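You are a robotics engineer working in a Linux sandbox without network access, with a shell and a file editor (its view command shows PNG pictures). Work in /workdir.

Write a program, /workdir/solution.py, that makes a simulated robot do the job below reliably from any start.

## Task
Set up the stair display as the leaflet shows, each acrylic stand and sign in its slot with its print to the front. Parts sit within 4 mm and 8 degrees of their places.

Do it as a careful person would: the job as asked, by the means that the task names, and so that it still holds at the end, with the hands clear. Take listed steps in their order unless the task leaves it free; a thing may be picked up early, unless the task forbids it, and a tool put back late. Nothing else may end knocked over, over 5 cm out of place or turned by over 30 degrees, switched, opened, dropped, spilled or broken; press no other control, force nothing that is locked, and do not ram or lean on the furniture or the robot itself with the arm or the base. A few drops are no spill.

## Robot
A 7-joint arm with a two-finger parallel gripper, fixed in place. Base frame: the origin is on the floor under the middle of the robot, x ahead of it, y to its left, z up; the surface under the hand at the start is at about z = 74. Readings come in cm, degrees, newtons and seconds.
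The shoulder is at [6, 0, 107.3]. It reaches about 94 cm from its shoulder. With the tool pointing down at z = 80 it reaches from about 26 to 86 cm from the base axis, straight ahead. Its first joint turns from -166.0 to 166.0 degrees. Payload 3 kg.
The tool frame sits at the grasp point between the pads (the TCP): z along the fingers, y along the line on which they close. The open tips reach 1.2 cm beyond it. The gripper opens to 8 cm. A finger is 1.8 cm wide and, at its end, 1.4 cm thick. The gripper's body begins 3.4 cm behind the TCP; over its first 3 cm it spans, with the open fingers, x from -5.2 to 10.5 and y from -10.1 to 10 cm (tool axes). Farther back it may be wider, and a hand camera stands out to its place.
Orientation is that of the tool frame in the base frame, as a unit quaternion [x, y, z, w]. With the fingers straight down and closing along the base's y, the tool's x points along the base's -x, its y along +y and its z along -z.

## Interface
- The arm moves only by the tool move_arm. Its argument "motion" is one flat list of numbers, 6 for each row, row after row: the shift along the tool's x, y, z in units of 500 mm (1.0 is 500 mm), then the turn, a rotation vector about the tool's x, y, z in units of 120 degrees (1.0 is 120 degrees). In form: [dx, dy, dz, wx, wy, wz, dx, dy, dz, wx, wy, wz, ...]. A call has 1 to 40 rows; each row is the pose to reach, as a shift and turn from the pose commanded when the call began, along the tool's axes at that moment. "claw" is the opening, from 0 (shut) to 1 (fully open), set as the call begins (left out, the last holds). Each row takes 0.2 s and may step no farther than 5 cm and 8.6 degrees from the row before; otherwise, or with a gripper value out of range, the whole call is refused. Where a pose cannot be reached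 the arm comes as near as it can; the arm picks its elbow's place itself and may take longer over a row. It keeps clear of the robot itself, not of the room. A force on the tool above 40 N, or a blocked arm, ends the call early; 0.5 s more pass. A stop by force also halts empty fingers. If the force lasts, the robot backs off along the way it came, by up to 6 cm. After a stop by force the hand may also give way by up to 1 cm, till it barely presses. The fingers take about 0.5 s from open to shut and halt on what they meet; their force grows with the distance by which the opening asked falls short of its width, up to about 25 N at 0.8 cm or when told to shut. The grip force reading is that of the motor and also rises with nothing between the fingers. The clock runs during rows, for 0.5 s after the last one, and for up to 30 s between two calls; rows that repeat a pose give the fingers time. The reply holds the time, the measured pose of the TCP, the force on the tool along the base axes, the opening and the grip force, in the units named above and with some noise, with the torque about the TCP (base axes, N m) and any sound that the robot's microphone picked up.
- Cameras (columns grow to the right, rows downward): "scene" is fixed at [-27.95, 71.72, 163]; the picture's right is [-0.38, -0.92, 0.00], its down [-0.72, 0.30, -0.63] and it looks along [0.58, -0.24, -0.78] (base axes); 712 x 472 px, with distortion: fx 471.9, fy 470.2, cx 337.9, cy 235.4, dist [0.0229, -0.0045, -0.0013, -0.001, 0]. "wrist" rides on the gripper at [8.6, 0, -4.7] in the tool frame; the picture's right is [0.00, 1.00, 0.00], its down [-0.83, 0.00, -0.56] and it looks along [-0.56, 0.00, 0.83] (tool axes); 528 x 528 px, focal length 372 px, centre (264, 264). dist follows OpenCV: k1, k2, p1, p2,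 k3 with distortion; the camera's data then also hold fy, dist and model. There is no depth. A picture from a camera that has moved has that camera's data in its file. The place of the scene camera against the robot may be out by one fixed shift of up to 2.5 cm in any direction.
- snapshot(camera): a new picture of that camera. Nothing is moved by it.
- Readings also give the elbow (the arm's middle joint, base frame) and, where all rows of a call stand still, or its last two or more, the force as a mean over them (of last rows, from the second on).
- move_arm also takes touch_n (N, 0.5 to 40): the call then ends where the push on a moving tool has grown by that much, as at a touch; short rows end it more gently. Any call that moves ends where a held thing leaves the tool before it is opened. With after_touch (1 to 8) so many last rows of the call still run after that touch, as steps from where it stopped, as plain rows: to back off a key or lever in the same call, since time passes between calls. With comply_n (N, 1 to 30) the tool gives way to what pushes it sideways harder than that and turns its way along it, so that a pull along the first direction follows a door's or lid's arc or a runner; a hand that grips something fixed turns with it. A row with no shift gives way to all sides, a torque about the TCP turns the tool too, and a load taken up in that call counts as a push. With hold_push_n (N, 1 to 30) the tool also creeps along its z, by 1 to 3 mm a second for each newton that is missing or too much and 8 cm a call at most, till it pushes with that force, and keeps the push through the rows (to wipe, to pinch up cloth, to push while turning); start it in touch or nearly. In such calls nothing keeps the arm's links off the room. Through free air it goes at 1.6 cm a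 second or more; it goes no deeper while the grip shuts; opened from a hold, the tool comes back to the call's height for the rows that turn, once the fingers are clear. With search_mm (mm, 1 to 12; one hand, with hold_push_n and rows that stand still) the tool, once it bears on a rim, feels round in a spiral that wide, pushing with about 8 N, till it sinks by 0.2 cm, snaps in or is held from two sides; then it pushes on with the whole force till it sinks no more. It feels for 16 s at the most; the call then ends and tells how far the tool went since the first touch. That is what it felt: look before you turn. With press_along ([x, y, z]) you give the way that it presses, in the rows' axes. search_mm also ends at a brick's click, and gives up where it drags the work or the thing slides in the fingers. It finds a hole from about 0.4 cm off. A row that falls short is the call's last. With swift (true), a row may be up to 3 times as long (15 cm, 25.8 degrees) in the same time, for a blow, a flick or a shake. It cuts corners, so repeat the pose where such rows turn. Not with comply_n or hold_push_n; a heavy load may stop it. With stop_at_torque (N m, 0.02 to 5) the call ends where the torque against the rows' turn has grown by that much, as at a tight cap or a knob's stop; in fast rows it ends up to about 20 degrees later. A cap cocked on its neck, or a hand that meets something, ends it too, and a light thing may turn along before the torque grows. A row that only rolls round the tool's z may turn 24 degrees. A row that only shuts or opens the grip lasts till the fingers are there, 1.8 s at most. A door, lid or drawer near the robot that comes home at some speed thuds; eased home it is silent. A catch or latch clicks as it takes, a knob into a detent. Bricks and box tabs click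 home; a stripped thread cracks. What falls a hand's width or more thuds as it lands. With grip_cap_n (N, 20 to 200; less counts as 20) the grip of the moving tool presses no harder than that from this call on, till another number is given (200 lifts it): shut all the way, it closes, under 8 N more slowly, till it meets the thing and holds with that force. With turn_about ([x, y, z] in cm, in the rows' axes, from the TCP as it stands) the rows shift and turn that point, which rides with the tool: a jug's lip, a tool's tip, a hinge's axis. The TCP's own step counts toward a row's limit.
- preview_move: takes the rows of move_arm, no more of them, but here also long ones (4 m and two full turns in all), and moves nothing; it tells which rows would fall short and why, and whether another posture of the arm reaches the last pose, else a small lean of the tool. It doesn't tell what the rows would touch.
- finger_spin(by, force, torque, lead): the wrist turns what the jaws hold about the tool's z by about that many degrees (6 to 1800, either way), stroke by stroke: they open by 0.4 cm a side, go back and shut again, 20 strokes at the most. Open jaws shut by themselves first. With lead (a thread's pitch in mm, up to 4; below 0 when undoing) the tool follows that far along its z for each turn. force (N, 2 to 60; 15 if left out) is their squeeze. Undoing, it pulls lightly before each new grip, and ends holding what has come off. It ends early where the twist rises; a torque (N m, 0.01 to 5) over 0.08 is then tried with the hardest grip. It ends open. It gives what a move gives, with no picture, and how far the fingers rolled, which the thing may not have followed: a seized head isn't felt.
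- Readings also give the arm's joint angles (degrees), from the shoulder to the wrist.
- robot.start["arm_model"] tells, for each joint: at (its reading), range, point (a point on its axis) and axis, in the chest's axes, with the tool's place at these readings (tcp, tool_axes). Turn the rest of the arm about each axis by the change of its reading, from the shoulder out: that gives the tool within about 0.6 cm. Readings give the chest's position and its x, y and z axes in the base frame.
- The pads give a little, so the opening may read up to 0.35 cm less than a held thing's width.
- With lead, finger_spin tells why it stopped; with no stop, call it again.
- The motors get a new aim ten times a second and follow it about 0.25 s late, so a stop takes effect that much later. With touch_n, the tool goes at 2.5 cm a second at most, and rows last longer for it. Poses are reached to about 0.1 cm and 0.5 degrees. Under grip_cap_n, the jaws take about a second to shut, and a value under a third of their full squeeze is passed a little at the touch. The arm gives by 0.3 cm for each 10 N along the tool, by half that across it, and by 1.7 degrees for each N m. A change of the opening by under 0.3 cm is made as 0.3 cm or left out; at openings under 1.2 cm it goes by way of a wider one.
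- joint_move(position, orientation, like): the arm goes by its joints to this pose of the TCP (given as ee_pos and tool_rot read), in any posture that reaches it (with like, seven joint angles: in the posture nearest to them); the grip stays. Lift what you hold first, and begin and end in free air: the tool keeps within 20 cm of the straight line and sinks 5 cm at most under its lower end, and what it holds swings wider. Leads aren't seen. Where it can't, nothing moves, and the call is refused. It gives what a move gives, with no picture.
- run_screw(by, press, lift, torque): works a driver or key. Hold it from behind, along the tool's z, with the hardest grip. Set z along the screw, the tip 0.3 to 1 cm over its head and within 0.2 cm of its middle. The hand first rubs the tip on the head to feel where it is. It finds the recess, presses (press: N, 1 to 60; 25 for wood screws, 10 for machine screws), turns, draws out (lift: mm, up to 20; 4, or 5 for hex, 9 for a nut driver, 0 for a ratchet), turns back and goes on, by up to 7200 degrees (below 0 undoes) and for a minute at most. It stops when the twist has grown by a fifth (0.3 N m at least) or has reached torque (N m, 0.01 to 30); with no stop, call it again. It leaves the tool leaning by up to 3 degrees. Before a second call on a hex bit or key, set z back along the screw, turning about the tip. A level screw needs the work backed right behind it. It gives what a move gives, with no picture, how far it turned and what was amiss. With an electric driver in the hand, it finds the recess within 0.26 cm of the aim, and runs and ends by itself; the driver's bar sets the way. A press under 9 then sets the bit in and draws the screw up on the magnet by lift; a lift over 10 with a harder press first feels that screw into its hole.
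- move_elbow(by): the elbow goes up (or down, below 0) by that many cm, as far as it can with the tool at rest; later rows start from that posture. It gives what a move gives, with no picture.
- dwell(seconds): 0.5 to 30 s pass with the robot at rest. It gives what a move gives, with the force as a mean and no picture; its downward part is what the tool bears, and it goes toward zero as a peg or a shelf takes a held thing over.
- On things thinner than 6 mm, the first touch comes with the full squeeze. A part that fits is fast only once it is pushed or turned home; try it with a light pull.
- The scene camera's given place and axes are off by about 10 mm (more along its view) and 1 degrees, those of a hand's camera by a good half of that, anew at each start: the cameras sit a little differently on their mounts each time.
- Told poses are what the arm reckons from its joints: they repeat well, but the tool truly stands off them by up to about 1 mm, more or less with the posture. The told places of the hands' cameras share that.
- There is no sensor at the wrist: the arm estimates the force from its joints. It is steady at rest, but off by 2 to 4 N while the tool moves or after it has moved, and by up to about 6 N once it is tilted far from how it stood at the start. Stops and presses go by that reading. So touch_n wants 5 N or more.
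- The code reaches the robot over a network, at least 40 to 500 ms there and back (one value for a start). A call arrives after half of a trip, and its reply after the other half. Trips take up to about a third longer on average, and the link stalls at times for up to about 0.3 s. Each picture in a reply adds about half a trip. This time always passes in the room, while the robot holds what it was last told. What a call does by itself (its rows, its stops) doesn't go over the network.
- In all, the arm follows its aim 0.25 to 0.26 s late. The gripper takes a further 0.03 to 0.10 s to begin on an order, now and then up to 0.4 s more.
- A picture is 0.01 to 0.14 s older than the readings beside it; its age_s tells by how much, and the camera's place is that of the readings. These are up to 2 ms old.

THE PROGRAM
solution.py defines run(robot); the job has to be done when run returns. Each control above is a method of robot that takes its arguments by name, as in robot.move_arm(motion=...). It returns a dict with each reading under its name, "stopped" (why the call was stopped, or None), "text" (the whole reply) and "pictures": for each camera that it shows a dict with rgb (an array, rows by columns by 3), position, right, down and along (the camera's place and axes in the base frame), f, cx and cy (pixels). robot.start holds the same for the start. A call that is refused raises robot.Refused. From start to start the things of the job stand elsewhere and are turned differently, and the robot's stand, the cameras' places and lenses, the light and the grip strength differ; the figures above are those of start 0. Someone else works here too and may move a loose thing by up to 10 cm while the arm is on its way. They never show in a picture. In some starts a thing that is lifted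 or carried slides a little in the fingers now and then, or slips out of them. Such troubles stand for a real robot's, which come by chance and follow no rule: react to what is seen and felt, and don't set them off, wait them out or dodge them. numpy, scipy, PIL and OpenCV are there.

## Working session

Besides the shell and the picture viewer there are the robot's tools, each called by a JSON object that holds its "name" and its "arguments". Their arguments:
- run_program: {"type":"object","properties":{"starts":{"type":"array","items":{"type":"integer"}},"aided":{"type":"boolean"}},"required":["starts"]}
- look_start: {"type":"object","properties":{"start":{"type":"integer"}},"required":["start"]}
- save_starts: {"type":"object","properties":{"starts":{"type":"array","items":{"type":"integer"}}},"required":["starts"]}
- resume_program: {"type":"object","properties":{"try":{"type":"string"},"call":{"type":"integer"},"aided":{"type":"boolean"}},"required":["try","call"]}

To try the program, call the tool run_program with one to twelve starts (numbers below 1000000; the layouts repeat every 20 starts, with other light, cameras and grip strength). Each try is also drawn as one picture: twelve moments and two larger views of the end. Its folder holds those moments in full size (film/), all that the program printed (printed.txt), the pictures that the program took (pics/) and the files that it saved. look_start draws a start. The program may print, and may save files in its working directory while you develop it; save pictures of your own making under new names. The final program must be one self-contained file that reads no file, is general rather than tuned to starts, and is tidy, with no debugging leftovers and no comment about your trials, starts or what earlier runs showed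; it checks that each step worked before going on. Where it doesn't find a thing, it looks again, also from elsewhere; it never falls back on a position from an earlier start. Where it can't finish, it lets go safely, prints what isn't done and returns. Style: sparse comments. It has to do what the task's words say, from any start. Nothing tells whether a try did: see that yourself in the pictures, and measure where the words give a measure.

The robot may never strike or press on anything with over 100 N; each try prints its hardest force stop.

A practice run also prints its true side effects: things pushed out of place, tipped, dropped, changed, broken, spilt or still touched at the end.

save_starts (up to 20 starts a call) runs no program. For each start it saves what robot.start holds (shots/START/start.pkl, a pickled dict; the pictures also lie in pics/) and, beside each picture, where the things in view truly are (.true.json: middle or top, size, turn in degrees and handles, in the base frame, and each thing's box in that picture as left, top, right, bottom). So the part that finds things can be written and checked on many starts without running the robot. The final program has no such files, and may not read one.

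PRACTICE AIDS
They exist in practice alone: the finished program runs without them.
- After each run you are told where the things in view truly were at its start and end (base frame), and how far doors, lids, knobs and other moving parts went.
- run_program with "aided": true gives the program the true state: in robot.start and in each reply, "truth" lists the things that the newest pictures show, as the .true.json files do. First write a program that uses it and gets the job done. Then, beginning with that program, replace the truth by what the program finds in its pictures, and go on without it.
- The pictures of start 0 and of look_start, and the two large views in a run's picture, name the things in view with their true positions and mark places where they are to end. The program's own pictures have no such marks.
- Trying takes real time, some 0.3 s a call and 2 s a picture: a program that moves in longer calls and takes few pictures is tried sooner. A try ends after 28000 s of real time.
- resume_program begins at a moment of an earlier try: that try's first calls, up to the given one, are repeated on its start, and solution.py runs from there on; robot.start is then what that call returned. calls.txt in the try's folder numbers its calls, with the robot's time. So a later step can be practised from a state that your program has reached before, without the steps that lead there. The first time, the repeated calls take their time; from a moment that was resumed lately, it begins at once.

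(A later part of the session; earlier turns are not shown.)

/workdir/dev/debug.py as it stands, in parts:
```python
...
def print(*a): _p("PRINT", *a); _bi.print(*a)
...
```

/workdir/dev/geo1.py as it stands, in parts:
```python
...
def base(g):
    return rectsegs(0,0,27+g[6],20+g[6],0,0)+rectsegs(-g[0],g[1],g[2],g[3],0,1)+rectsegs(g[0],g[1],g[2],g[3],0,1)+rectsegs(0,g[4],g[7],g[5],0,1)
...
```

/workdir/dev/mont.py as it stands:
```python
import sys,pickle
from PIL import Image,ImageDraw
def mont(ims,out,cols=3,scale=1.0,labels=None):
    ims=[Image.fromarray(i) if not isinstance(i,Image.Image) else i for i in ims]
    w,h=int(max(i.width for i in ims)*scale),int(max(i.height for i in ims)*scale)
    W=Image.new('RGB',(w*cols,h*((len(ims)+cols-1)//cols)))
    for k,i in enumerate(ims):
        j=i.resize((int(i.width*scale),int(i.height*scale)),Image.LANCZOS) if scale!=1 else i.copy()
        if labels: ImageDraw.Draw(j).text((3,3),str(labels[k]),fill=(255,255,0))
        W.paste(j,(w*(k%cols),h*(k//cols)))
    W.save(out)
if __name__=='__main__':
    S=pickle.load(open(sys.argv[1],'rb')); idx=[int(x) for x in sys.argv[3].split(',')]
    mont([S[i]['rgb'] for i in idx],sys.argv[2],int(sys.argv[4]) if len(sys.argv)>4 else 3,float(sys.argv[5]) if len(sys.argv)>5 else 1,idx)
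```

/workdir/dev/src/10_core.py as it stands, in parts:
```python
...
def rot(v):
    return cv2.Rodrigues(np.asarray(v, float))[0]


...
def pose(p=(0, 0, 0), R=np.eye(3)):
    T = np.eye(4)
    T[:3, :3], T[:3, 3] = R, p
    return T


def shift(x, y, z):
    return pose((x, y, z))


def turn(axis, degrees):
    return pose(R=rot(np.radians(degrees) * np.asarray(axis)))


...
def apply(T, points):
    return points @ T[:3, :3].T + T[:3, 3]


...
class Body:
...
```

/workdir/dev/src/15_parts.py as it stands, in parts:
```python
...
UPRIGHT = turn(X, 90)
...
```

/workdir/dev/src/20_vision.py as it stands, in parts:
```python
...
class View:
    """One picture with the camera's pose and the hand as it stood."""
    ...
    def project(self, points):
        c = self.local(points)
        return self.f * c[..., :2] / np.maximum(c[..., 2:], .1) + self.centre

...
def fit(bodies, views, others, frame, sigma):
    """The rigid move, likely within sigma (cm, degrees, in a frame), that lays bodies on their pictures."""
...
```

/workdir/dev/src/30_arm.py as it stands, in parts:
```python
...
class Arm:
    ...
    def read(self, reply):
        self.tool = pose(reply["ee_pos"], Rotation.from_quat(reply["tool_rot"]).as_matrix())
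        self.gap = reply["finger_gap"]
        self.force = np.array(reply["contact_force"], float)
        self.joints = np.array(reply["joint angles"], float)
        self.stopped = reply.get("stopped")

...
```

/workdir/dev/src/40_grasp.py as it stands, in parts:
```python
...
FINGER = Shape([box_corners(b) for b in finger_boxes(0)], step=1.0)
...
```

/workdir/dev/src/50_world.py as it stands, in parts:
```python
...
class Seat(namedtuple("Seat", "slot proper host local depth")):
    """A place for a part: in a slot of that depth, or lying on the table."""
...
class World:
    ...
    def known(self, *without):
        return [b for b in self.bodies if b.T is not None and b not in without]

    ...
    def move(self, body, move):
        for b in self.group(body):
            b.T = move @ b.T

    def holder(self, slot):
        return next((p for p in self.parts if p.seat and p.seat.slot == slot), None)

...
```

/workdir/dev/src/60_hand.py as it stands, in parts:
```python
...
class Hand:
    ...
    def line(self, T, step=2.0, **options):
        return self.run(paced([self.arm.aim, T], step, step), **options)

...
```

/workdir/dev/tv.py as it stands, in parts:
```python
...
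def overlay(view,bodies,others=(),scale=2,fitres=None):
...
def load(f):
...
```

```bash
cd /workdir && cut -c1-330 runs/009_start2/log.txt | head -48; tail -2 runs/009_start2/log.txt
```

```text
[9 10s p4] detect base [61.36 17.13 75.66] [  0.3   0.3 -37.8]
[9 10s p4] detect leaflet [87.42 -1.15 74.58] [ 46.5 -47.2 -81.2]
[9 10s p4] detect tray [ 62.69 -15.42  75.99] [  0.2  -0.1 -84.6]
[9 10s p4] detect shelf [41.86 51.18 74.96] [ 0.  -0.1 94.6]
[9 10s p4] detect shelf [49.44 56.73 74.85] [ 0.  -0.  94.5]
[9 10s p4] detect shelf [61.83 50.24 75.  ] [ 0.  -0.  90.8]
[9 10s p4] detect rack [71.01 54.94 75.94] [  0.1   0.1 -87.6]
[21 49s p10] survey mount [ 0.21  0.14 -0.51] [-0.1 -0.6  0.7] base [61.38 16.96 76.2 ] [  0.    0.  -38.7] bare 1259 [5, 1, 3, 2, 7, 0, 4, 8, 6]
[22 49s p10] preview would fall short: row 28, 29 (row 28: joint 2, 7 at its end (1 is at the shoulder); short by 0.0 cm and 13.0 degrees; another posture of the arm reaches the last pose)
[23 49s p10] preview would fall short: row 28, 29 (row 28: joint 2, 7 at its end (1 is at the shoulder); short by 0.1 cm and 13.0 degrees; another posture of the arm reaches the last pose)
[24 49s p10] preview would fall short: row 28, 29 (row 28: joint 2, 7 at its end (1 is at the shoulder); short by 0.1 cm and 13.0 degrees; another posture of the arm reaches the last pose)
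[25 49s p10] STEP side panel c0.8 w5.2 tcp[ 5.2  9.9 -0.1] tilt10/10 -> ('groove', -1) True rel0.0/0
[27 55s p11]   fit rack+2 v1 q0.65/0.92 n215 [ 0.01 -0.   -0.  ] [ 0. -0. -0.]
[27 55s p11]   fit side panel+0 v1 q0.50/0.50 n99 [-0.02 -0.01 -0.06] [ 0.  -0.   0.1]
[31 62s p11]   picked gap 5.17 q [  33.   56.    9.   65.  -17.   52. -134.]
[33 71s p12]   held truth-est [ 0.06 -0.19  0.08] tilt 0
[33 71s p12]   fit side panel+0 v1 q0.63/0.63 n123 [ 0.07 -0.04  0.01] [ 0.3 -1.2 -0.1]
[33 71s p12]   fit base+0 v1 q0.82/0.82 n281 [-0.06 -0.02  0.03] [ 0. -0.  0.]
[36 76s p12]   stop: stopped in row 9: the force on the tool changed by as much a [] [57.0, 28.93, 85.85] [-0.2, -1.3, -1.0] 5.17
[37 78s p12]   stop: stopped in row 5: the force on the tool changed by as much a [] [56.99, 28.93, 85.85] [0.9, -1.1, 0.8] 5.17
[37 78s p12]   insert False left 0.89 of 1.2 off [ 0.1  -0.03] [ 0.9 -1.1  0.8]
[41 81s p13]   held truth-est [-0.06 -0.12  0.11] tilt 1
[41 81s p13]   fit side panel+0 v1 q0.69/0.69 n123 [ 0.01 -0.01 -0.  ] [ 0.  -0.2  0. ]
[41 81s p13]   fit base+0 v1 q0.79/0.79 n162 [ 0.02  0.02 -0.  ] [ 0. -0.  0.]
[43 84s p13]   stop: stopped in row 7: the force on the tool changed by as much a [] [56.97, 29.02, 86.04] [-0.5, -1.2, 1.2] 5.17
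[44 86s p13]   stop: stopped in row 5: the force on the tool changed by as much a [] [56.99, 29.0, 86.04] [-0.6, -1.5, 2.2] 5.17
[44 86s p13]   insert False left 1.08 of 1.2 off [0.19 0.  ] [-0.6 -1.5  2.2]
[48 89s p14]   held truth-est [-0.02 -0.07  0.11] tilt 1
[48 89s p14]   fit side panel+0 v1 q0.68/0.68 n123 [ 0.01 -0.    0.02] [ 0.1  0.1 -0. ]
[48 89s p14]   fit base+0 v1 q0.78/0.78 n159 [ 0.01  0.01 -0.  ] [ 0. -0.  0.]
[50 93s p14]   stop: stopped in row 8: the force on the tool changed by as much a [] [57.07, 29.11, 86.04] [0.5, -1.2, -0.3] 5.17
[51 95s p14]   stop: stopped in row 5: the force on the tool changed by as much a [] [57.05, 29.07, 86.01] [0.8, -1.3, -1.0] 5.17
[51 95s p14]   insert False left 1.08 of 1.2 off [ 0.19 -0.04] [ 0.8 -1.3 -1. ]
[55 98s p15]   held truth-est [ 0.   -0.03  0.12] tilt 1
[55 98s p15]   fit side panel+0 v1 q0.69/0.69 n122 [ 0. -0.  0.] [-0.  0. -0.]
[55 98s p15]   fit base+0 v1 q0.81/0.81 n161 [-0.03 -0.02  0.01] [-0. -0. -0.]
[57 102s p15]   stop: stopped in row 8: the force on the tool changed by as much a [] [56.89, 28.93, 86.06] [0.0, 0.4, 0.4] 5.17
[58 104s p15]   stop: stopped in row 5: the force on the tool changed by as much a [] [56.92, 28.92, 86.03] [0.8, 0.2, -1.0] 5.17
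[58 104s p15]   insert False left 1.08 of 1.2 off [0.17 0.02] [ 0.8  0.2 -1. ]
[62 107s p16]   held truth-est [-0.07 -0.06  0.08] tilt 1
[62 107s p16]   fit side panel+0 v1 q0.69/0.69 n122 [0.   0.   0.01] [-0.  0.  0.]
[62 107s p16]   fit base+0 v1 q0.79/0.79 n161 [-0.    0.03  0.01] [-0. -0.  0.]
[64 111s p16]   stop: stopped in row 8: the force on the tool changed by as much a [] [56.85, 29.13, 86.02] [-0.1, 0.5, 0.2] 5.17
[65 112s p16]   stop: stopped in row 5: the force on the tool changed by as much a [] [56.82, 29.09, 86.02] [1.1, -0.3, 1.0] 5.17
[65 112s p16]   insert False left 1.07 of 1.2 off [ 0.22 -0.05] [ 1.1 -0.3  1. ]
[69 116s p17]   held truth-est [-0.06 -0.12  0.1 ] tilt 1
[69 116s p17]   fit side panel+0 v1 q0.69/0.69 n120 [0. 0. 0.] [-0.  0. -0.]
[69 116s p17]   fit base+0 v1 q0.80/0.80 n160 [-0.   -0.01 -0.02] [ 0. -0. -0.]
[320 178s p20] PRINT Not in place: side panel, shelf, shelf, shelf, cloud, star, fish, cat, rabbit, bear, frog, bird, price, name plate
[320 178s p20] real 388 cpu 22
```

```bash
cd /workdir && cut -c1-300 runs/009_start2/log.txt | sed -n '49,85p'; cat > dev/shot.py <<'E'
# python3 dev/shot.py run out idx,idx [scale] [cols] [crop x0,y0,x1,y1]
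exec(open('/workdir/dev/tv.py').read())
def restore(s):
    pic=dict(s['pic'],rgb=cv2.imdecode(s['pic']['rgb'],1)); v=View(pic,s['mount'],s['balance']); v.tool=s['tool']; v.bearing=0
    v.hand=[Body("finger", FINGER, ("black",), v.tool @ turn(Z, a) @ shift(0, s['gap'] / 2, 0)) for a in (0, 180)]
    w=World()
    for b,T in zip(w.bodies,s['poses']): b.T=T
    for p,st in zip(w.parts,s['seats']):
        if st:
            slot=st[0]; k=slot if isinstance(slot,str) else slot[0]
            host={'groove':w.base,'step':w.base,'front':w.base,'tray':w.tray,'rack':w.rack,None:None}.get(k) if k!='shelf' else w.holder(('step',slot[1]))
            p.seat=Seat(slot,st[1],host,st[2],1.0); p.host=host
    return v,w
def shots(run): return pickle.load(open(glob.glob(f'/workdir/runs/{run}*/shots.pkl')[0],'rb'))
if __name__=='__main__' and len(sys.argv)>3:
    S=shots(sys.argv[1]); idx=[int(i) for i in sys.argv[3].split(',')]
    sc=float(sys.argv[4]) if len(sys.argv)>4 else 1; cols=int(sys.argv[5]) if len(sys.argv)>5 else 2
    ims=[]
    for i in idx:
        v,w=restore(S[i-1]); im=overlay(v,w.known() if not sys.argv[2].startswith('raw') else [],scale=sc)
        if len(sys.argv)>6:
            x0,y0,x1,y1=[int(float(a)*sc) for a in sys.argv[6].split(',')]; im=im[y0:y1,x0:x1]
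        ims.append(im)
    mont(ims,'/workdir/v/'+sys.argv[2]+'.png',cols,1,idx)
E
python3 dev/shot.py 009_start2 a 11,12,13,19 1.5 2
```

```text
[71 120s p17]   stop: stopped in row 9: the force on the tool changed by as much a [] [57.01, 28.9, 85.8] [1.6, -3.1, -1.2] 5.17
[72 122s p17]   insert True left -0.09 of 1.2 off [-0.07 -0.07] [-1.8 -2.3  1. ]
[75 125s p18]   fit base+1 v1 q0.64/0.84 n359 [ 0.06 -0.01 -0.  ] [ 0.   0.  -0.1]
[75 125s p18]   fit side panel+0 v1 q0.72/0.72 n99 [-0.17  0.04 -0.3 ] [-0.1 -0.1 -0.1]
[76 125s p18] preview would fall short: row 13, 14, 15, 16, 17, 18, 19 (row 13: joint 7 at its end (1 is at the shoulder); short by 0.6 cm and 94.0 degrees; another posture of the arm reaches the last pose)
[77 125s p18] preview would fall short: row 13, 14, 15, 16, 17, 18, 19 (row 13: joint 7 at its end (1 is at the shoulder); short by 0.6 cm and 94.0 degrees; another posture of the arm reaches the last pose)
[78 125s p18] preview would fall short: row 13, 14, 15, 16, 17, 18, 19 (row 13: joint 7 at its end (1 is at the shoulder); short by 0.6 cm and 94.0 degrees; another posture of the arm reaches the last pose)
[79 125s p18] preview would fall short: row 13, 14, 15, 16, 17, 18, 19 (row 13: joint 7 at its end (1 is at the shoulder); short by 0.5 cm and 100.0 degrees; another posture of the arm reaches the last pose)
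[80 125s p18] preview would fall short: row 13, 14, 15, 16, 17, 18, 19 (row 13: joint 7 at its end (1 is at the shoulder); short by 0.5 cm and 100.0 degrees; another posture of the arm reaches the last pose)
[81 125s p18] preview would fall short: row 13, 14, 15, 16, 17, 18, 19 (row 13: joint 7 at its end (1 is at the shoulder); short by 0.5 cm and 100.0 degrees; another posture of the arm reaches the last pose)
[82 125s p18] preview would fall short: row 30 (row 30: joint 7 at its end (1 is at the shoulder); short by 0.2 cm and 83.0 degrees; another posture of the arm reaches the last pose)
[83 125s p18] preview would fall short: row 30 (row 30: joint 7 at its end (1 is at the shoulder); short by 0.3 cm and 82.0 degrees; another posture of the arm reaches the last pose)
[84 125s p18] preview would fall short: row 13, 14, 15, 16, 17, 18, 19 (row 13: joint 7 at its end (1 is at the shoulder); short by 0.6 cm and 88.0 degrees; another posture of the arm reaches the last pose)
[85 125s p18] preview would fall short: row 13, 14, 15, 16, 17, 18, 19 (row 13: the arm is stretched; short by 1.5 cm and 236.0 degrees; another posture of the arm reaches the last pose)
[86 125s p18] preview would fall short: row 13, 14, 15, 16, 17, 18, 19 (row 13: joint 7 at its end (1 is at the shoulder); short by 0.5 cm and 88.0 degrees; another posture of the arm reaches the last pose)
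[87 125s p18] preview would fall short: row 30 (row 30: joint 7 at its end (1 is at the shoulder); short by 0.3 cm and 82.0 degrees; another posture of the arm reaches the last pose)
[88 125s p18] preview would fall short: row 14, 15, 16, 17, 18, 19, 20, 21, 22, 23, 24, 25, 26, 27, 28, 29, 30 (row 14: the arm is stretched; short by 1.4 cm and 251.0 degrees; another posture of the arm reaches the last pose)
[89 125s p18] preview would fall short: row 14, 15, 16, 17, 18, 19, 20, 21, 22, 23, 24, 25, 26, 27, 28, 29, 30 (row 14: the arm is stretched; short by 1.5 cm and 253.0 degrees; another posture of the arm reaches the last pose)
[90 125s p18] preview would fall short: row 21, 22, 23, 24, 25, 26, 27, 28, 29, 30 (row 21: the arm is stretched; short by 1.0 cm and 249.0 degrees; another posture of the arm reaches the last pose)
[91 125s p18] preview would fall short: row 14, 15, 16, 17, 18, 19, 20, 21, 22, 23, 24, 25, 26, 27, 28, 29, 30 (row 14: the arm is stretched; short by 1.5 cm and 253.0 degrees; another posture of the arm reaches the last pose)
[92 125s p18] preview would fall short: row 14, 15, 16, 17, 18, 19, 20, 21, 22, 23, 24, 25, 26, 27, 28, 29, 30 (row 14: the arm is stretched; short by 1.5 cm and 255.0 degrees; another posture of the arm reaches the last pose)
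[93 125s p18] preview would fall short: row 21, 22, 23, 24, 25, 26, 27, 28, 29, 30 (row 21: the arm is stretched; short by 1.0 cm and 249.0 degrees; another posture of the arm reaches the last pose)
[94 125s p18] preview would fall short: row 14, 15, 16, 17, 18, 19, 20, 21, 22, 23, 24, 25, 26, 27, 28, 29, 30 (row 14: the arm is stretched; short by 1.5 cm and 258.0 degrees; another posture of the arm reaches the last pose)
[95 125s p18] preview would fall short: row 21, 22, 23, 24, 25, 26, 27, 28, 29, 30 (row 21: the arm is stretched; short by 1.0 cm and 252.0 degrees; another posture of the arm reaches the last pose)
[96 125s p18] preview would fall short: row 21, 22, 23, 24, 25, 26, 27, 28, 29, 30 (row 21: the arm is stretched; short by 1.1 cm and 248.0 degrees; another posture of the arm reaches the last pose)
[97 125s p18] preview would fall short: row 14, 15, 16, 17, 18, 19, 20, 21, 22, 23, 24, 25, 26, 27, 28, 29, 30 (row 14: the arm is stretched; short by 1.4 cm and 238.0 degrees; another posture of the arm reaches the last pose)
[98 125s p18] preview would fall short: row 14, 15, 16, 17, 18, 19, 20, 21, 22, 23, 24, 25, 26, 27, 28, 29, 30 (row 14: the arm is stretched; short by 1.5 cm and 259.0 degrees; another posture of the arm reaches the last pose)
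[99 125s p18] preview would fall short: row 21, 22, 23, 24, 25, 26, 27, 28, 29, 30 (row 21: the arm is stretched; short by 1.0 cm and 255.0 degrees; another posture of the arm reaches the last pose)
[99 125s p18] PRINT side panel: no way to grip it
[100 125s p18] preview would fall short: row 13, 14, 15, 16, 17, 18, 19 (row 13: joint 7 at its end (1 is at the shoulder); short by 0.6 cm and 94.0 degrees; another posture of the arm reaches the last pose)
[101 125s p18] preview would fall short: row 13, 14, 15, 16, 17, 18, 19 (row 13: joint 7 at its end (1 is at the shoulder); short by 0.6 cm and 94.0 degrees; another posture of the arm reaches the last pose)
[102 125s p18] preview would fall short: row 13, 14, 15, 16, 17, 18, 19 (row 13: joint 7 at its end (1 is at the shoulder); short by 0.6 cm and 94.0 degrees; another posture of the arm reaches the last pose)
[103 125s p18] preview would fall short: row 13, 14, 15, 16, 17, 18, 19 (row 13: joint 7 at its end (1 is at the shoulder); short by 0.5 cm and 100.0 degrees; another posture of the arm reaches the last pose)
[104 125s p18] preview would fall short: row 13, 14, 15, 16, 17, 18, 19 (row 13: joint 7 at its end (1 is at the shoulder); short by 0.5 cm and 100.0 degrees; another posture of the arm reaches the last pose)
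[105 125s p18] preview would fall short: row 13, 14, 15, 16, 17, 18, 19 (row 13: joint 7 at its end (1 is at the shoulder); short by 0.5 cm and 100.0 degrees; another posture of the arm reaches the last pose)
[106 125s p18] preview would fall short: row 30 (row 30: joint 7 at its end (1 is at the shoulder); short by 0.2 cm and 83.0 degrees; another posture of the arm reaches the last pose)
[107 125s p18] preview would fall short: row 30 (row 30: joint 7 at its end (1 is at the shoulder); short by 0.3 cm and 82.0 degrees; another posture of the arm reaches the last pose)
```

View /workdir/v/a.png

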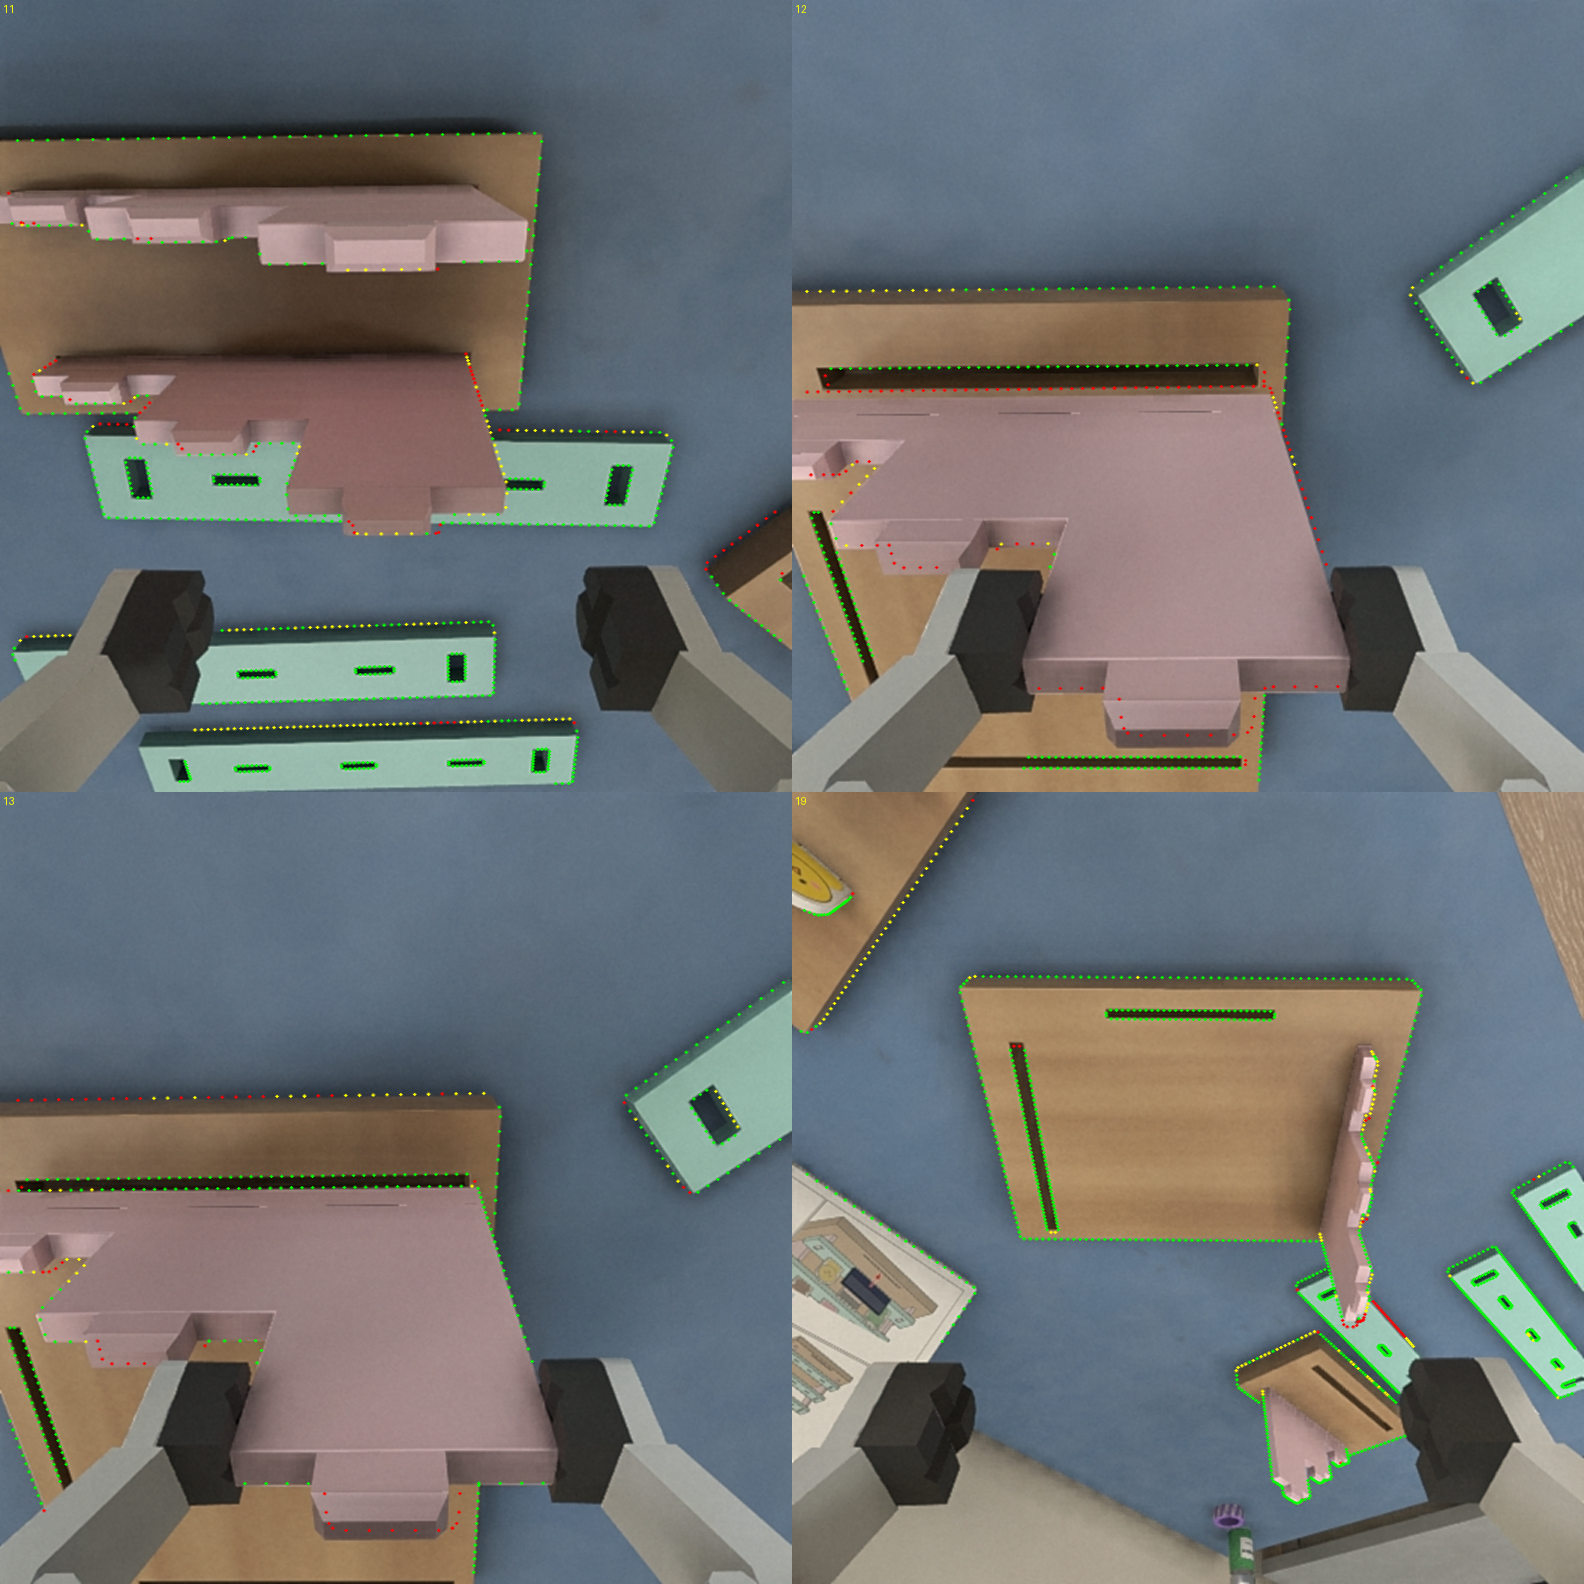

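```bash
cd /workdir && python3 dev/shot.py 009_start2 raw1 10,11,13,17,18,20 1.3 3
```

```text
(no output)
```

View /workdir/v/raw1.png

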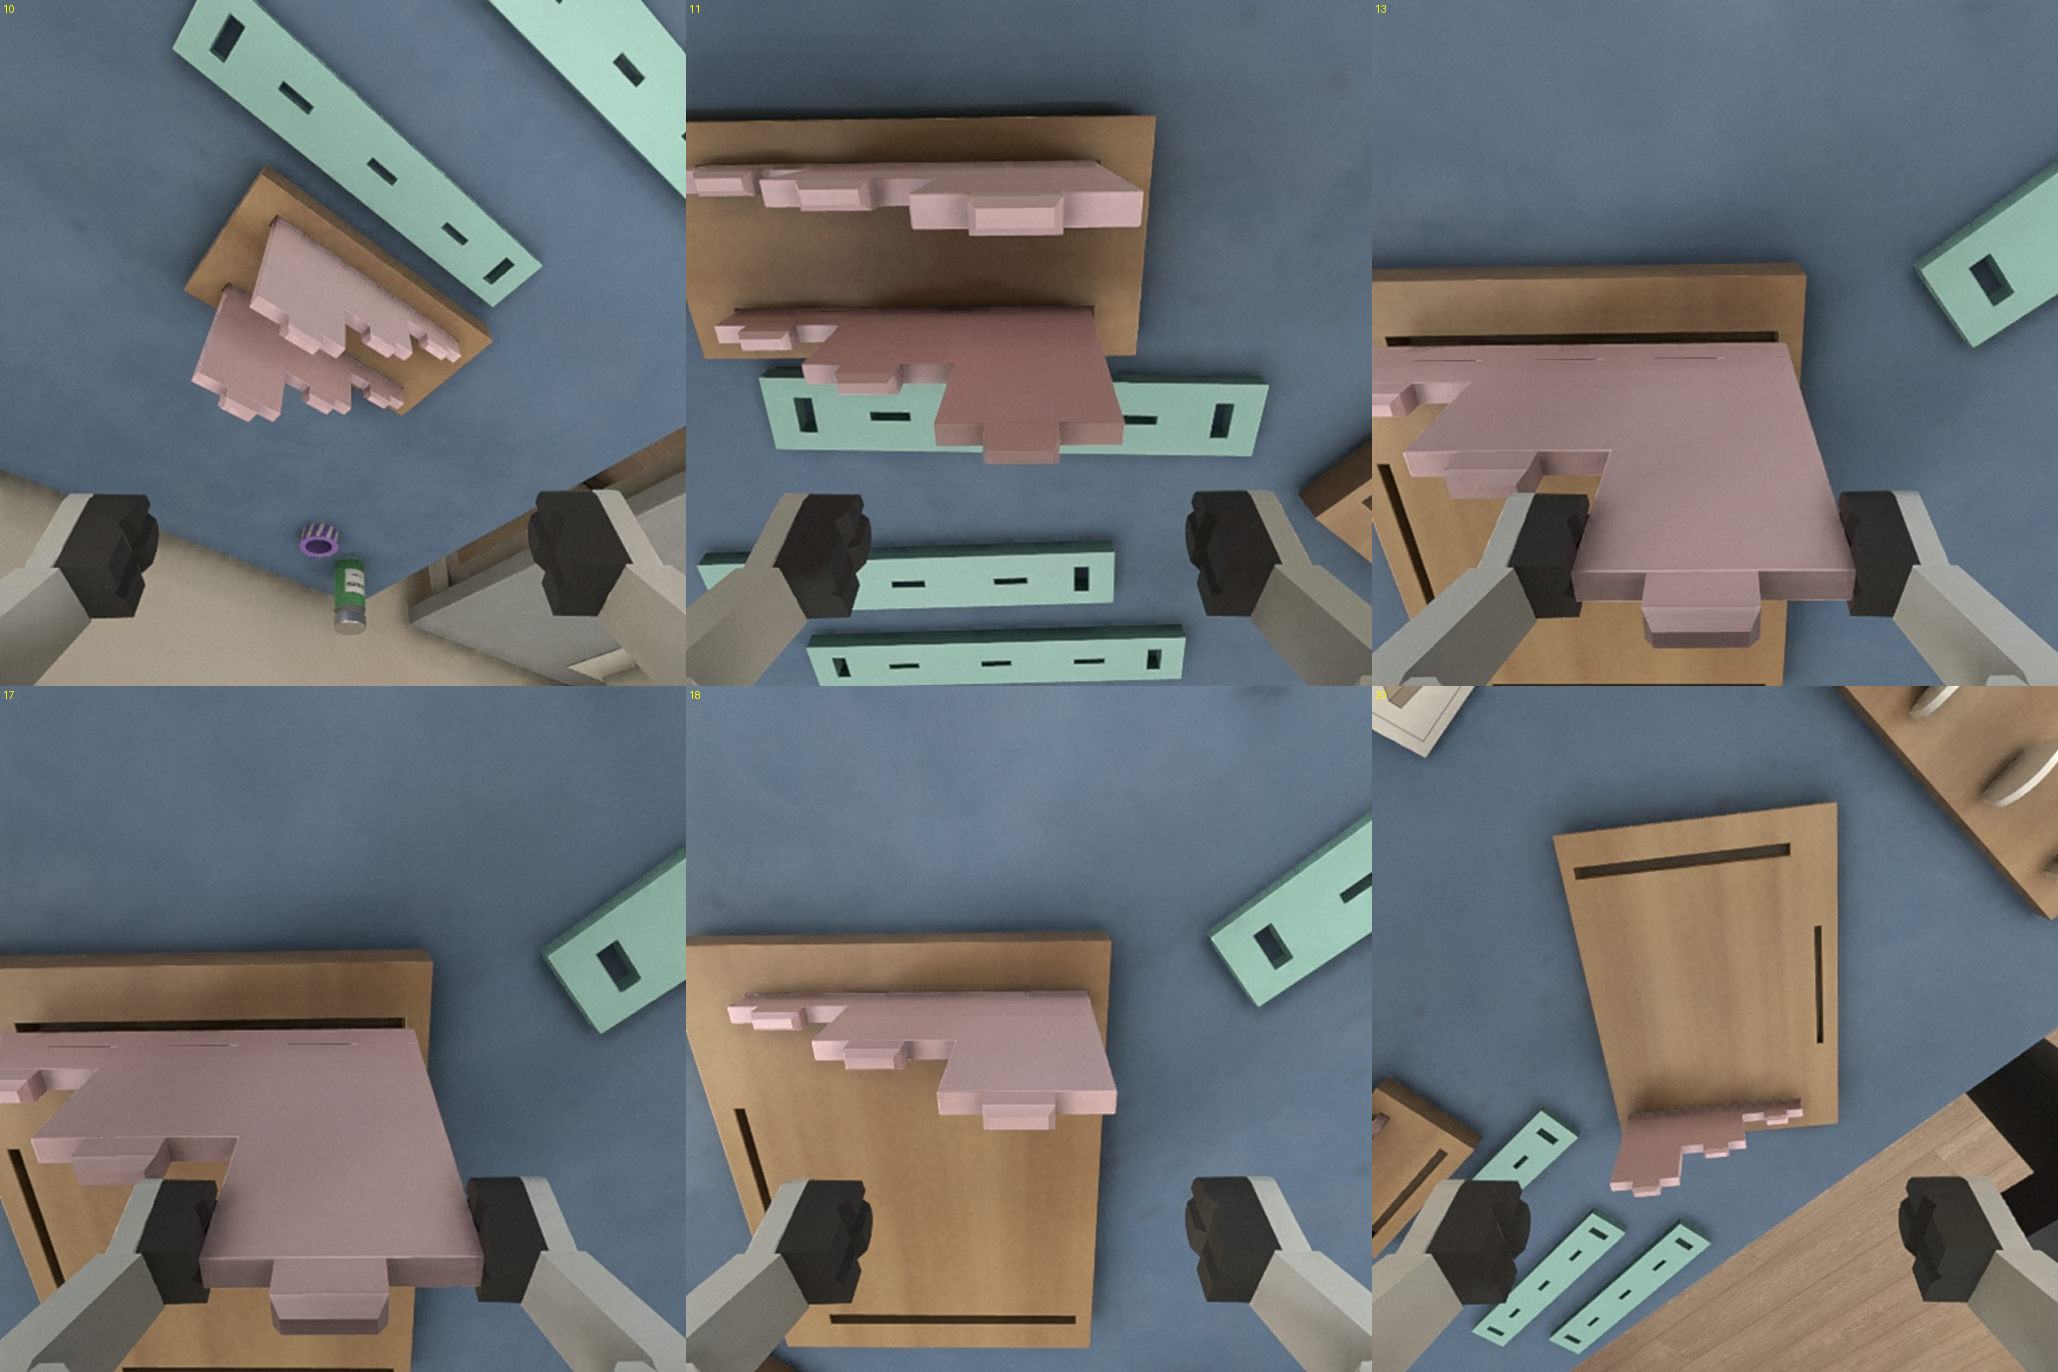

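```bash
cd /workdir && cat > dev/zoom.py <<'E'
# python3 dev/zoom.py run out scale idx:x0,y0,x1,y1 ...
import sys; A=sys.argv[1:]; sys.argv=sys.argv[:1]
exec(open('/workdir/dev/shot.py').read())
S=shots(A[0]); sc=int(A[2]); ims=[]
for a in A[3:]:
    i,b=a.split(':'); x0,y0,x1,y1=map(int,b.split(','))
    im=cv2.imdecode(S[int(i)-1]['pic']['rgb'],1)[y0:y1,x0:x1]
    im=cv2.resize(im,None,fx=sc,fy=sc,interpolation=cv2.INTER_CUBIC); im=np.clip(im*1.3,0,255).astype(np.uint8)
    for x in range(-(-x0//20)*20,x1,20): cv2.putText(im,str(x),(int((x-x0+.5)*sc)-10,22),0,.35,(255,255,0)); cv2.line(im,(int((x-x0+.5)*sc),0),(int((x-x0+.5)*sc),10),(255,255,0))
    for y in range(-(-y0//20)*20,y1,20): cv2.putText(im,str(y),(12,int((y-y0+.5)*sc)+4),0,.35,(255,255,0)); cv2.line(im,(0,int((y-y0+.5)*sc)),(10,int((y-y0+.5)*sc)),(255,255,0))
    ims.append(im)
W=max(i.shape[1] for i in ims)
cv2.imwrite('/workdir/v/'+A[1]+'.png',np.vstack([np.pad(i,((0,4),(0,W-i.shape[1]),(0,0))) for i in ims])[...,::-1])
E
python3 dev/zoom.py 009_start2 z 4 13:0,245,390,510 18:20,220,350,350
```

```text
(no output)
```

View /workdir/v/z.png

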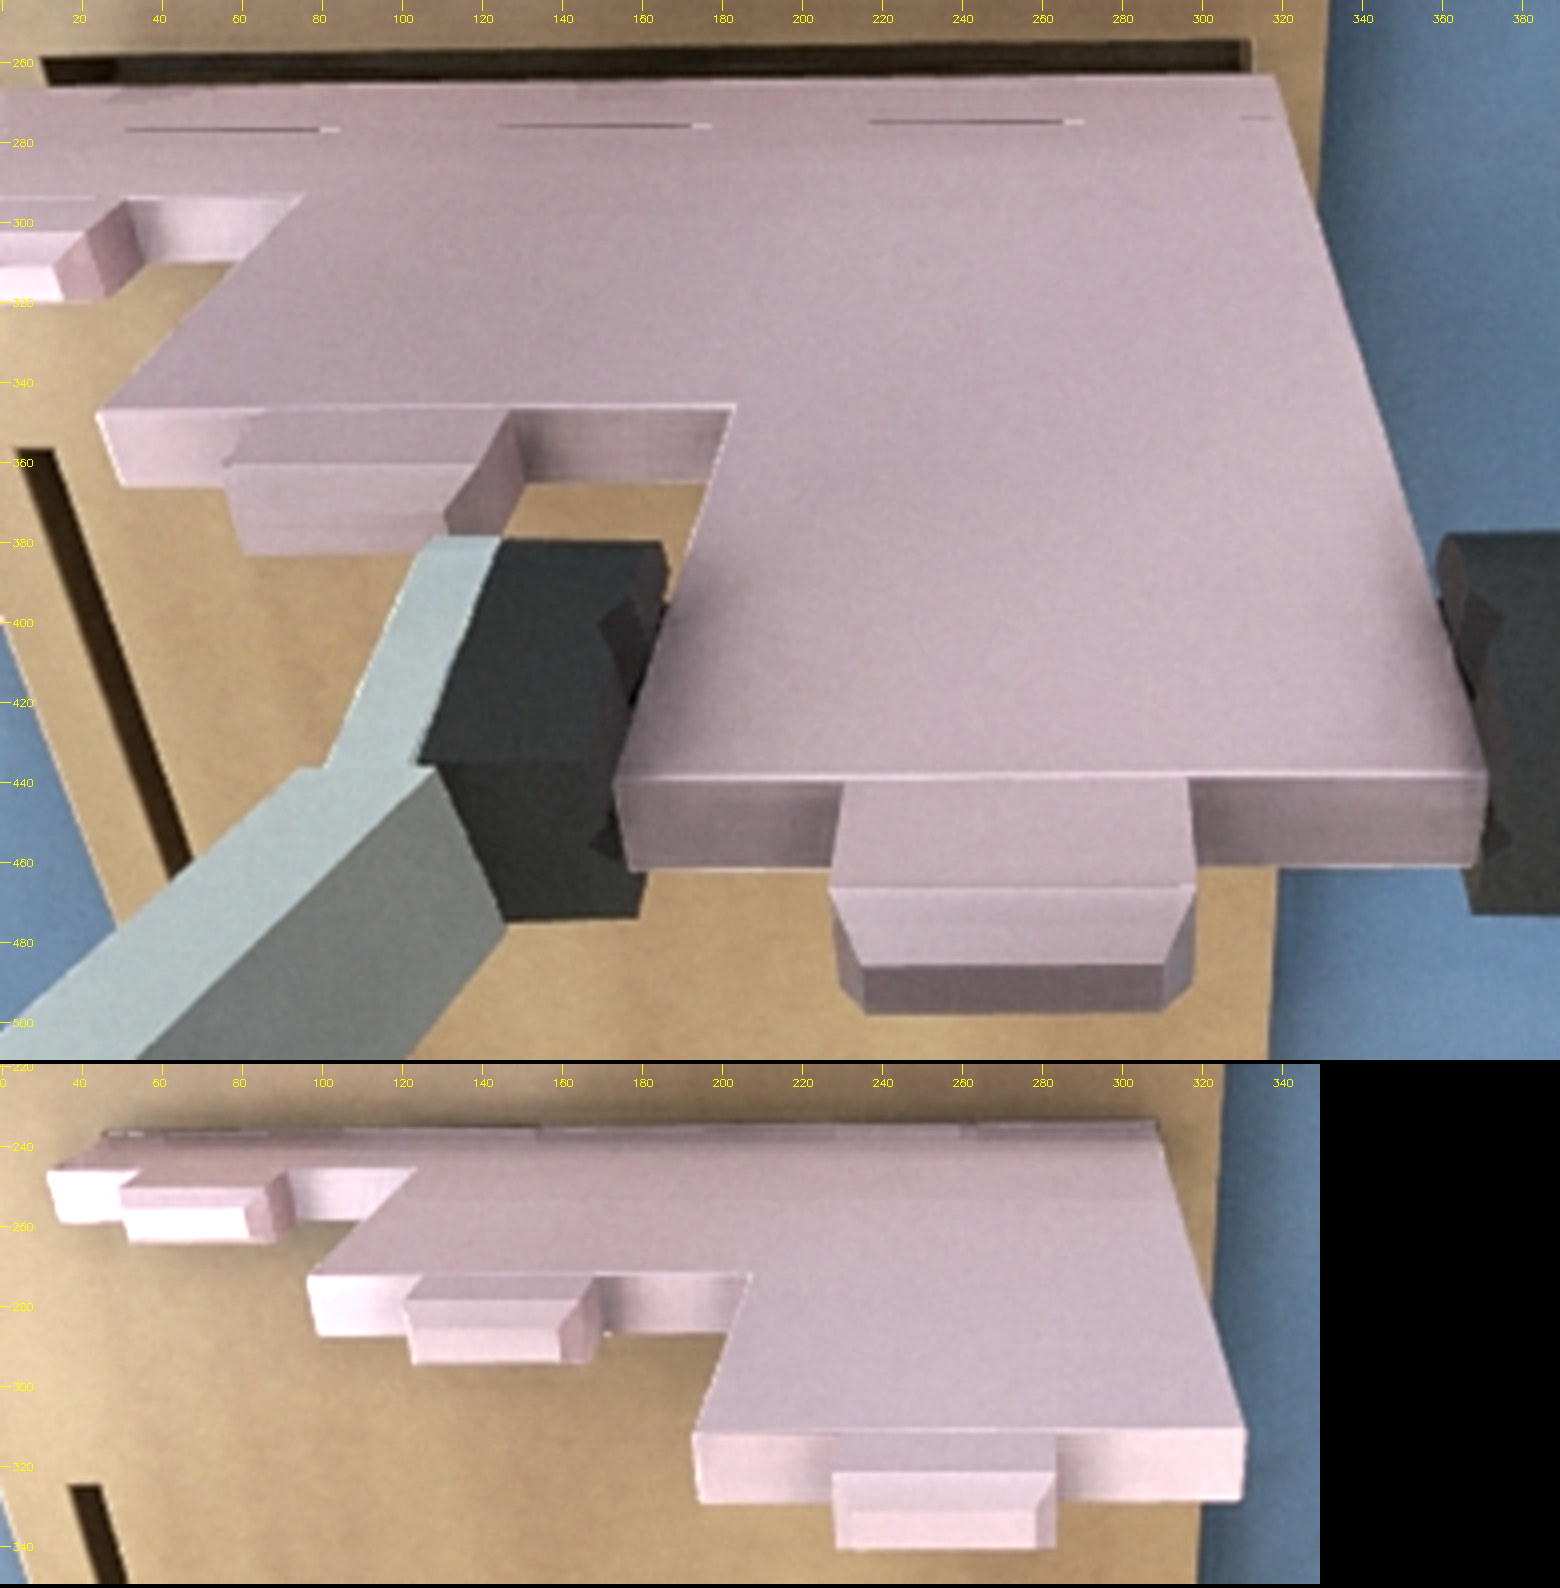

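```bash
cd /workdir && cat > dev/t10.py <<'E'
exec(open('/workdir/dev/shot.py').read())
S=shots('009_start2')
v13,w13=restore(S[12]); v18,w18=restore(S[17])
P13=[b for b in w13.panels if b.seat is None][0].T
w18.base.T=restore(S[18])[1].base.T
r=fit([w18.base],[v18],[b for b in w18.panels if b.seat and b.seat.slot[0]=='groove'],w18.base.T,(.2,.2,.03,.05,.05,.4)); w18.base.T=r.move@w18.base.T
P18=w18.base.T@shift(-10.8,1.4,-1.2)@turn(Z,90)@UPRIGHT
names='x0 x1 x2 x3 h0 h1 h2 t c0 c1 c2 tw th tp bv seam foot'.split()
x0=np.array([-7.8,-2.6,2.6,7.8,3.1,6.7,10.3,.4,-5.2,0,5.2,1,.9,.25,.15,1.2,.3])
A=[('x3,foot,-t',1273,74),('x1,h0,-t',305,195),('x1,h1,-t',97,410),('x1,h1,t',121,486),('x2,h1,-t',736,404),('x2,h2,-t',613,775),('x2,h2,t',631,871),('x3,h2,-t',1487,770),('x3,h2,t',1478,865),
('c2-tw,h2,-t',845,776),('c2+tw,h2,-t',1188,773),('c2-tw,h2+th-tp,-t',829,888),('c2+tw,h2+th-tp,-t',1196,885),('c2-tw+bv,h2+th,bv-t',862,964),('c2+tw-bv,h2+th,bv-t',1162,963),('c2-tw+bv,h2+th,t-bv',865,1014),('c2+tw-bv,h2+th,t-bv',1162,1012),
('c1-tw,h1,-t',263,411),('c1+tw,h1,-t',513,408),('c1-tw,h1+th-tp,-t',224,465),('c1+tw,h1+th-tp,-t',483,462),('c1+tw-bv,h1+th,bv-t',443,511),('c1+tw,h1,t',526,485),
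('c0+tw,h0,-t',128,201),('c0+tw,h0,t',145,263),('c0+tw,h0+th-tp,-t',84,232),('c0+tw-bv,h0+th,bv-t',54,264),('x3,seam,-t',1286,117)]
B=[('x0,h0,-t',47,1170),('x0,h0,t',60,1222),('x1,h0,-t',417,1167),('x1,h1,-t',307,1275),('x1,h1,t',317,1335),('x2,h1,-t',752,1272),('x2,h2,-t',693,1432),('x2,h2,t',699,1502),('x3,h2,-t',1246,1428),('x3,h2,t',1242,1499),
('c2-tw,h2,-t',838,1433),('c2+tw,h2,-t',1054,1431),('c2-tw,h2+th-tp,-t',832,1473),('c2+tw,h2+th-tp,-t',1056,1471),('c2+tw-bv,h2+th,bv-t',1036,1508),('c2+tw-bv,h2+th,t-bv',1036,1548),('x0,seam,-t',103,1134),('x3,seam,-t',1158,1127),('c0-tw,h0,-t',143,1171),('c0+tw,h0,-t',287,1170)]
def res(x):
    d=dict(zip(names,x)); n=len(names); o=[]
    for L,v,P,p,off in((A,v13,P13,x[n:n+6],(0,245)),(B,v18,P18,x[n+6:],(20,220-266))):
        T=P@pose(p[:3],rot(p[3:]))
        o.append((v.project(apply(T,np.array([eval(a[0],d) for a in L])))-(np.array([a[1:] for a in L])/4-.5+off)).ravel())
    o+=[x[n+6:n+9]/.02,x[n+9:]/np.radians((1,.2,.1))]
    return np.concatenate(o)
r=least_squares(res,np.r_[x0,np.zeros(12)],loss='soft_l1'); print(dict(zip(names,r.x.round(2)))); print(r.x[-12:].round(3)); print(abs(r.fun).round(1))
E
python3 dev/t10.py
```

```text
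{'x0': np.float64(-8.05), 'x1': np.float64(-2.8), 'x2': np.float64(2.44), 'x3': np.float64(7.63), 'h0': np.float64(2.68), 'h1': np.float64(6.33), 'h2': np.float64(9.96), 't': np.float64(0.39), 'c0': np.float64(-5.66), 'c1': np.float64(-0.4), 'c2': np.float64(4.83), 'tw': np.float64(1.01), 'th': np.float64(1.03), 'tp': np.float64(0.31), 'bv': np.float64(0.2), 'seam': np.float64(1.18), 'foot': np.float64(-0.05)}
[ 0.128  0.353 -0.066  0.013  0.001 -0.006  0.    -0.     0.    -0.006
 -0.     0.001]
[0.3 0.1 0.4 0.  0.1 0.2 0.5 0.4 0.2 0.1 0.  0.9 0.1 0.1 0.9 0.3 0.2 0.3
 0.2 0.1 0.5 0.1 0.1 0.3 0.  0.2 0.5 0.2 0.3 0.1 0.  0.2 0.  0.2 0.9 0.5
 0.3 0.5 0.7 0.3 0.6 0.3 0.4 0.  0.4 0.4 0.3 1.  0.5 0.2 0.4 0.  0.4 0.4
 0.  0.5 0.4 0.1 0.  0.1 0.  0.1 0.4 0.2 0.3 0.2 0.1 0.1 0.1 0.  0.4 0.3
 0.  0.2 0.2 0.4 0.5 0.5 0.  0.3 0.  0.2 0.2 0.  0.1 0.3 0.1 0.2 0.4 0.3
 0.9 0.3 0.  0.3 0.4 0.4 0.  0.  0.  0.3 0.1 0.4]
```

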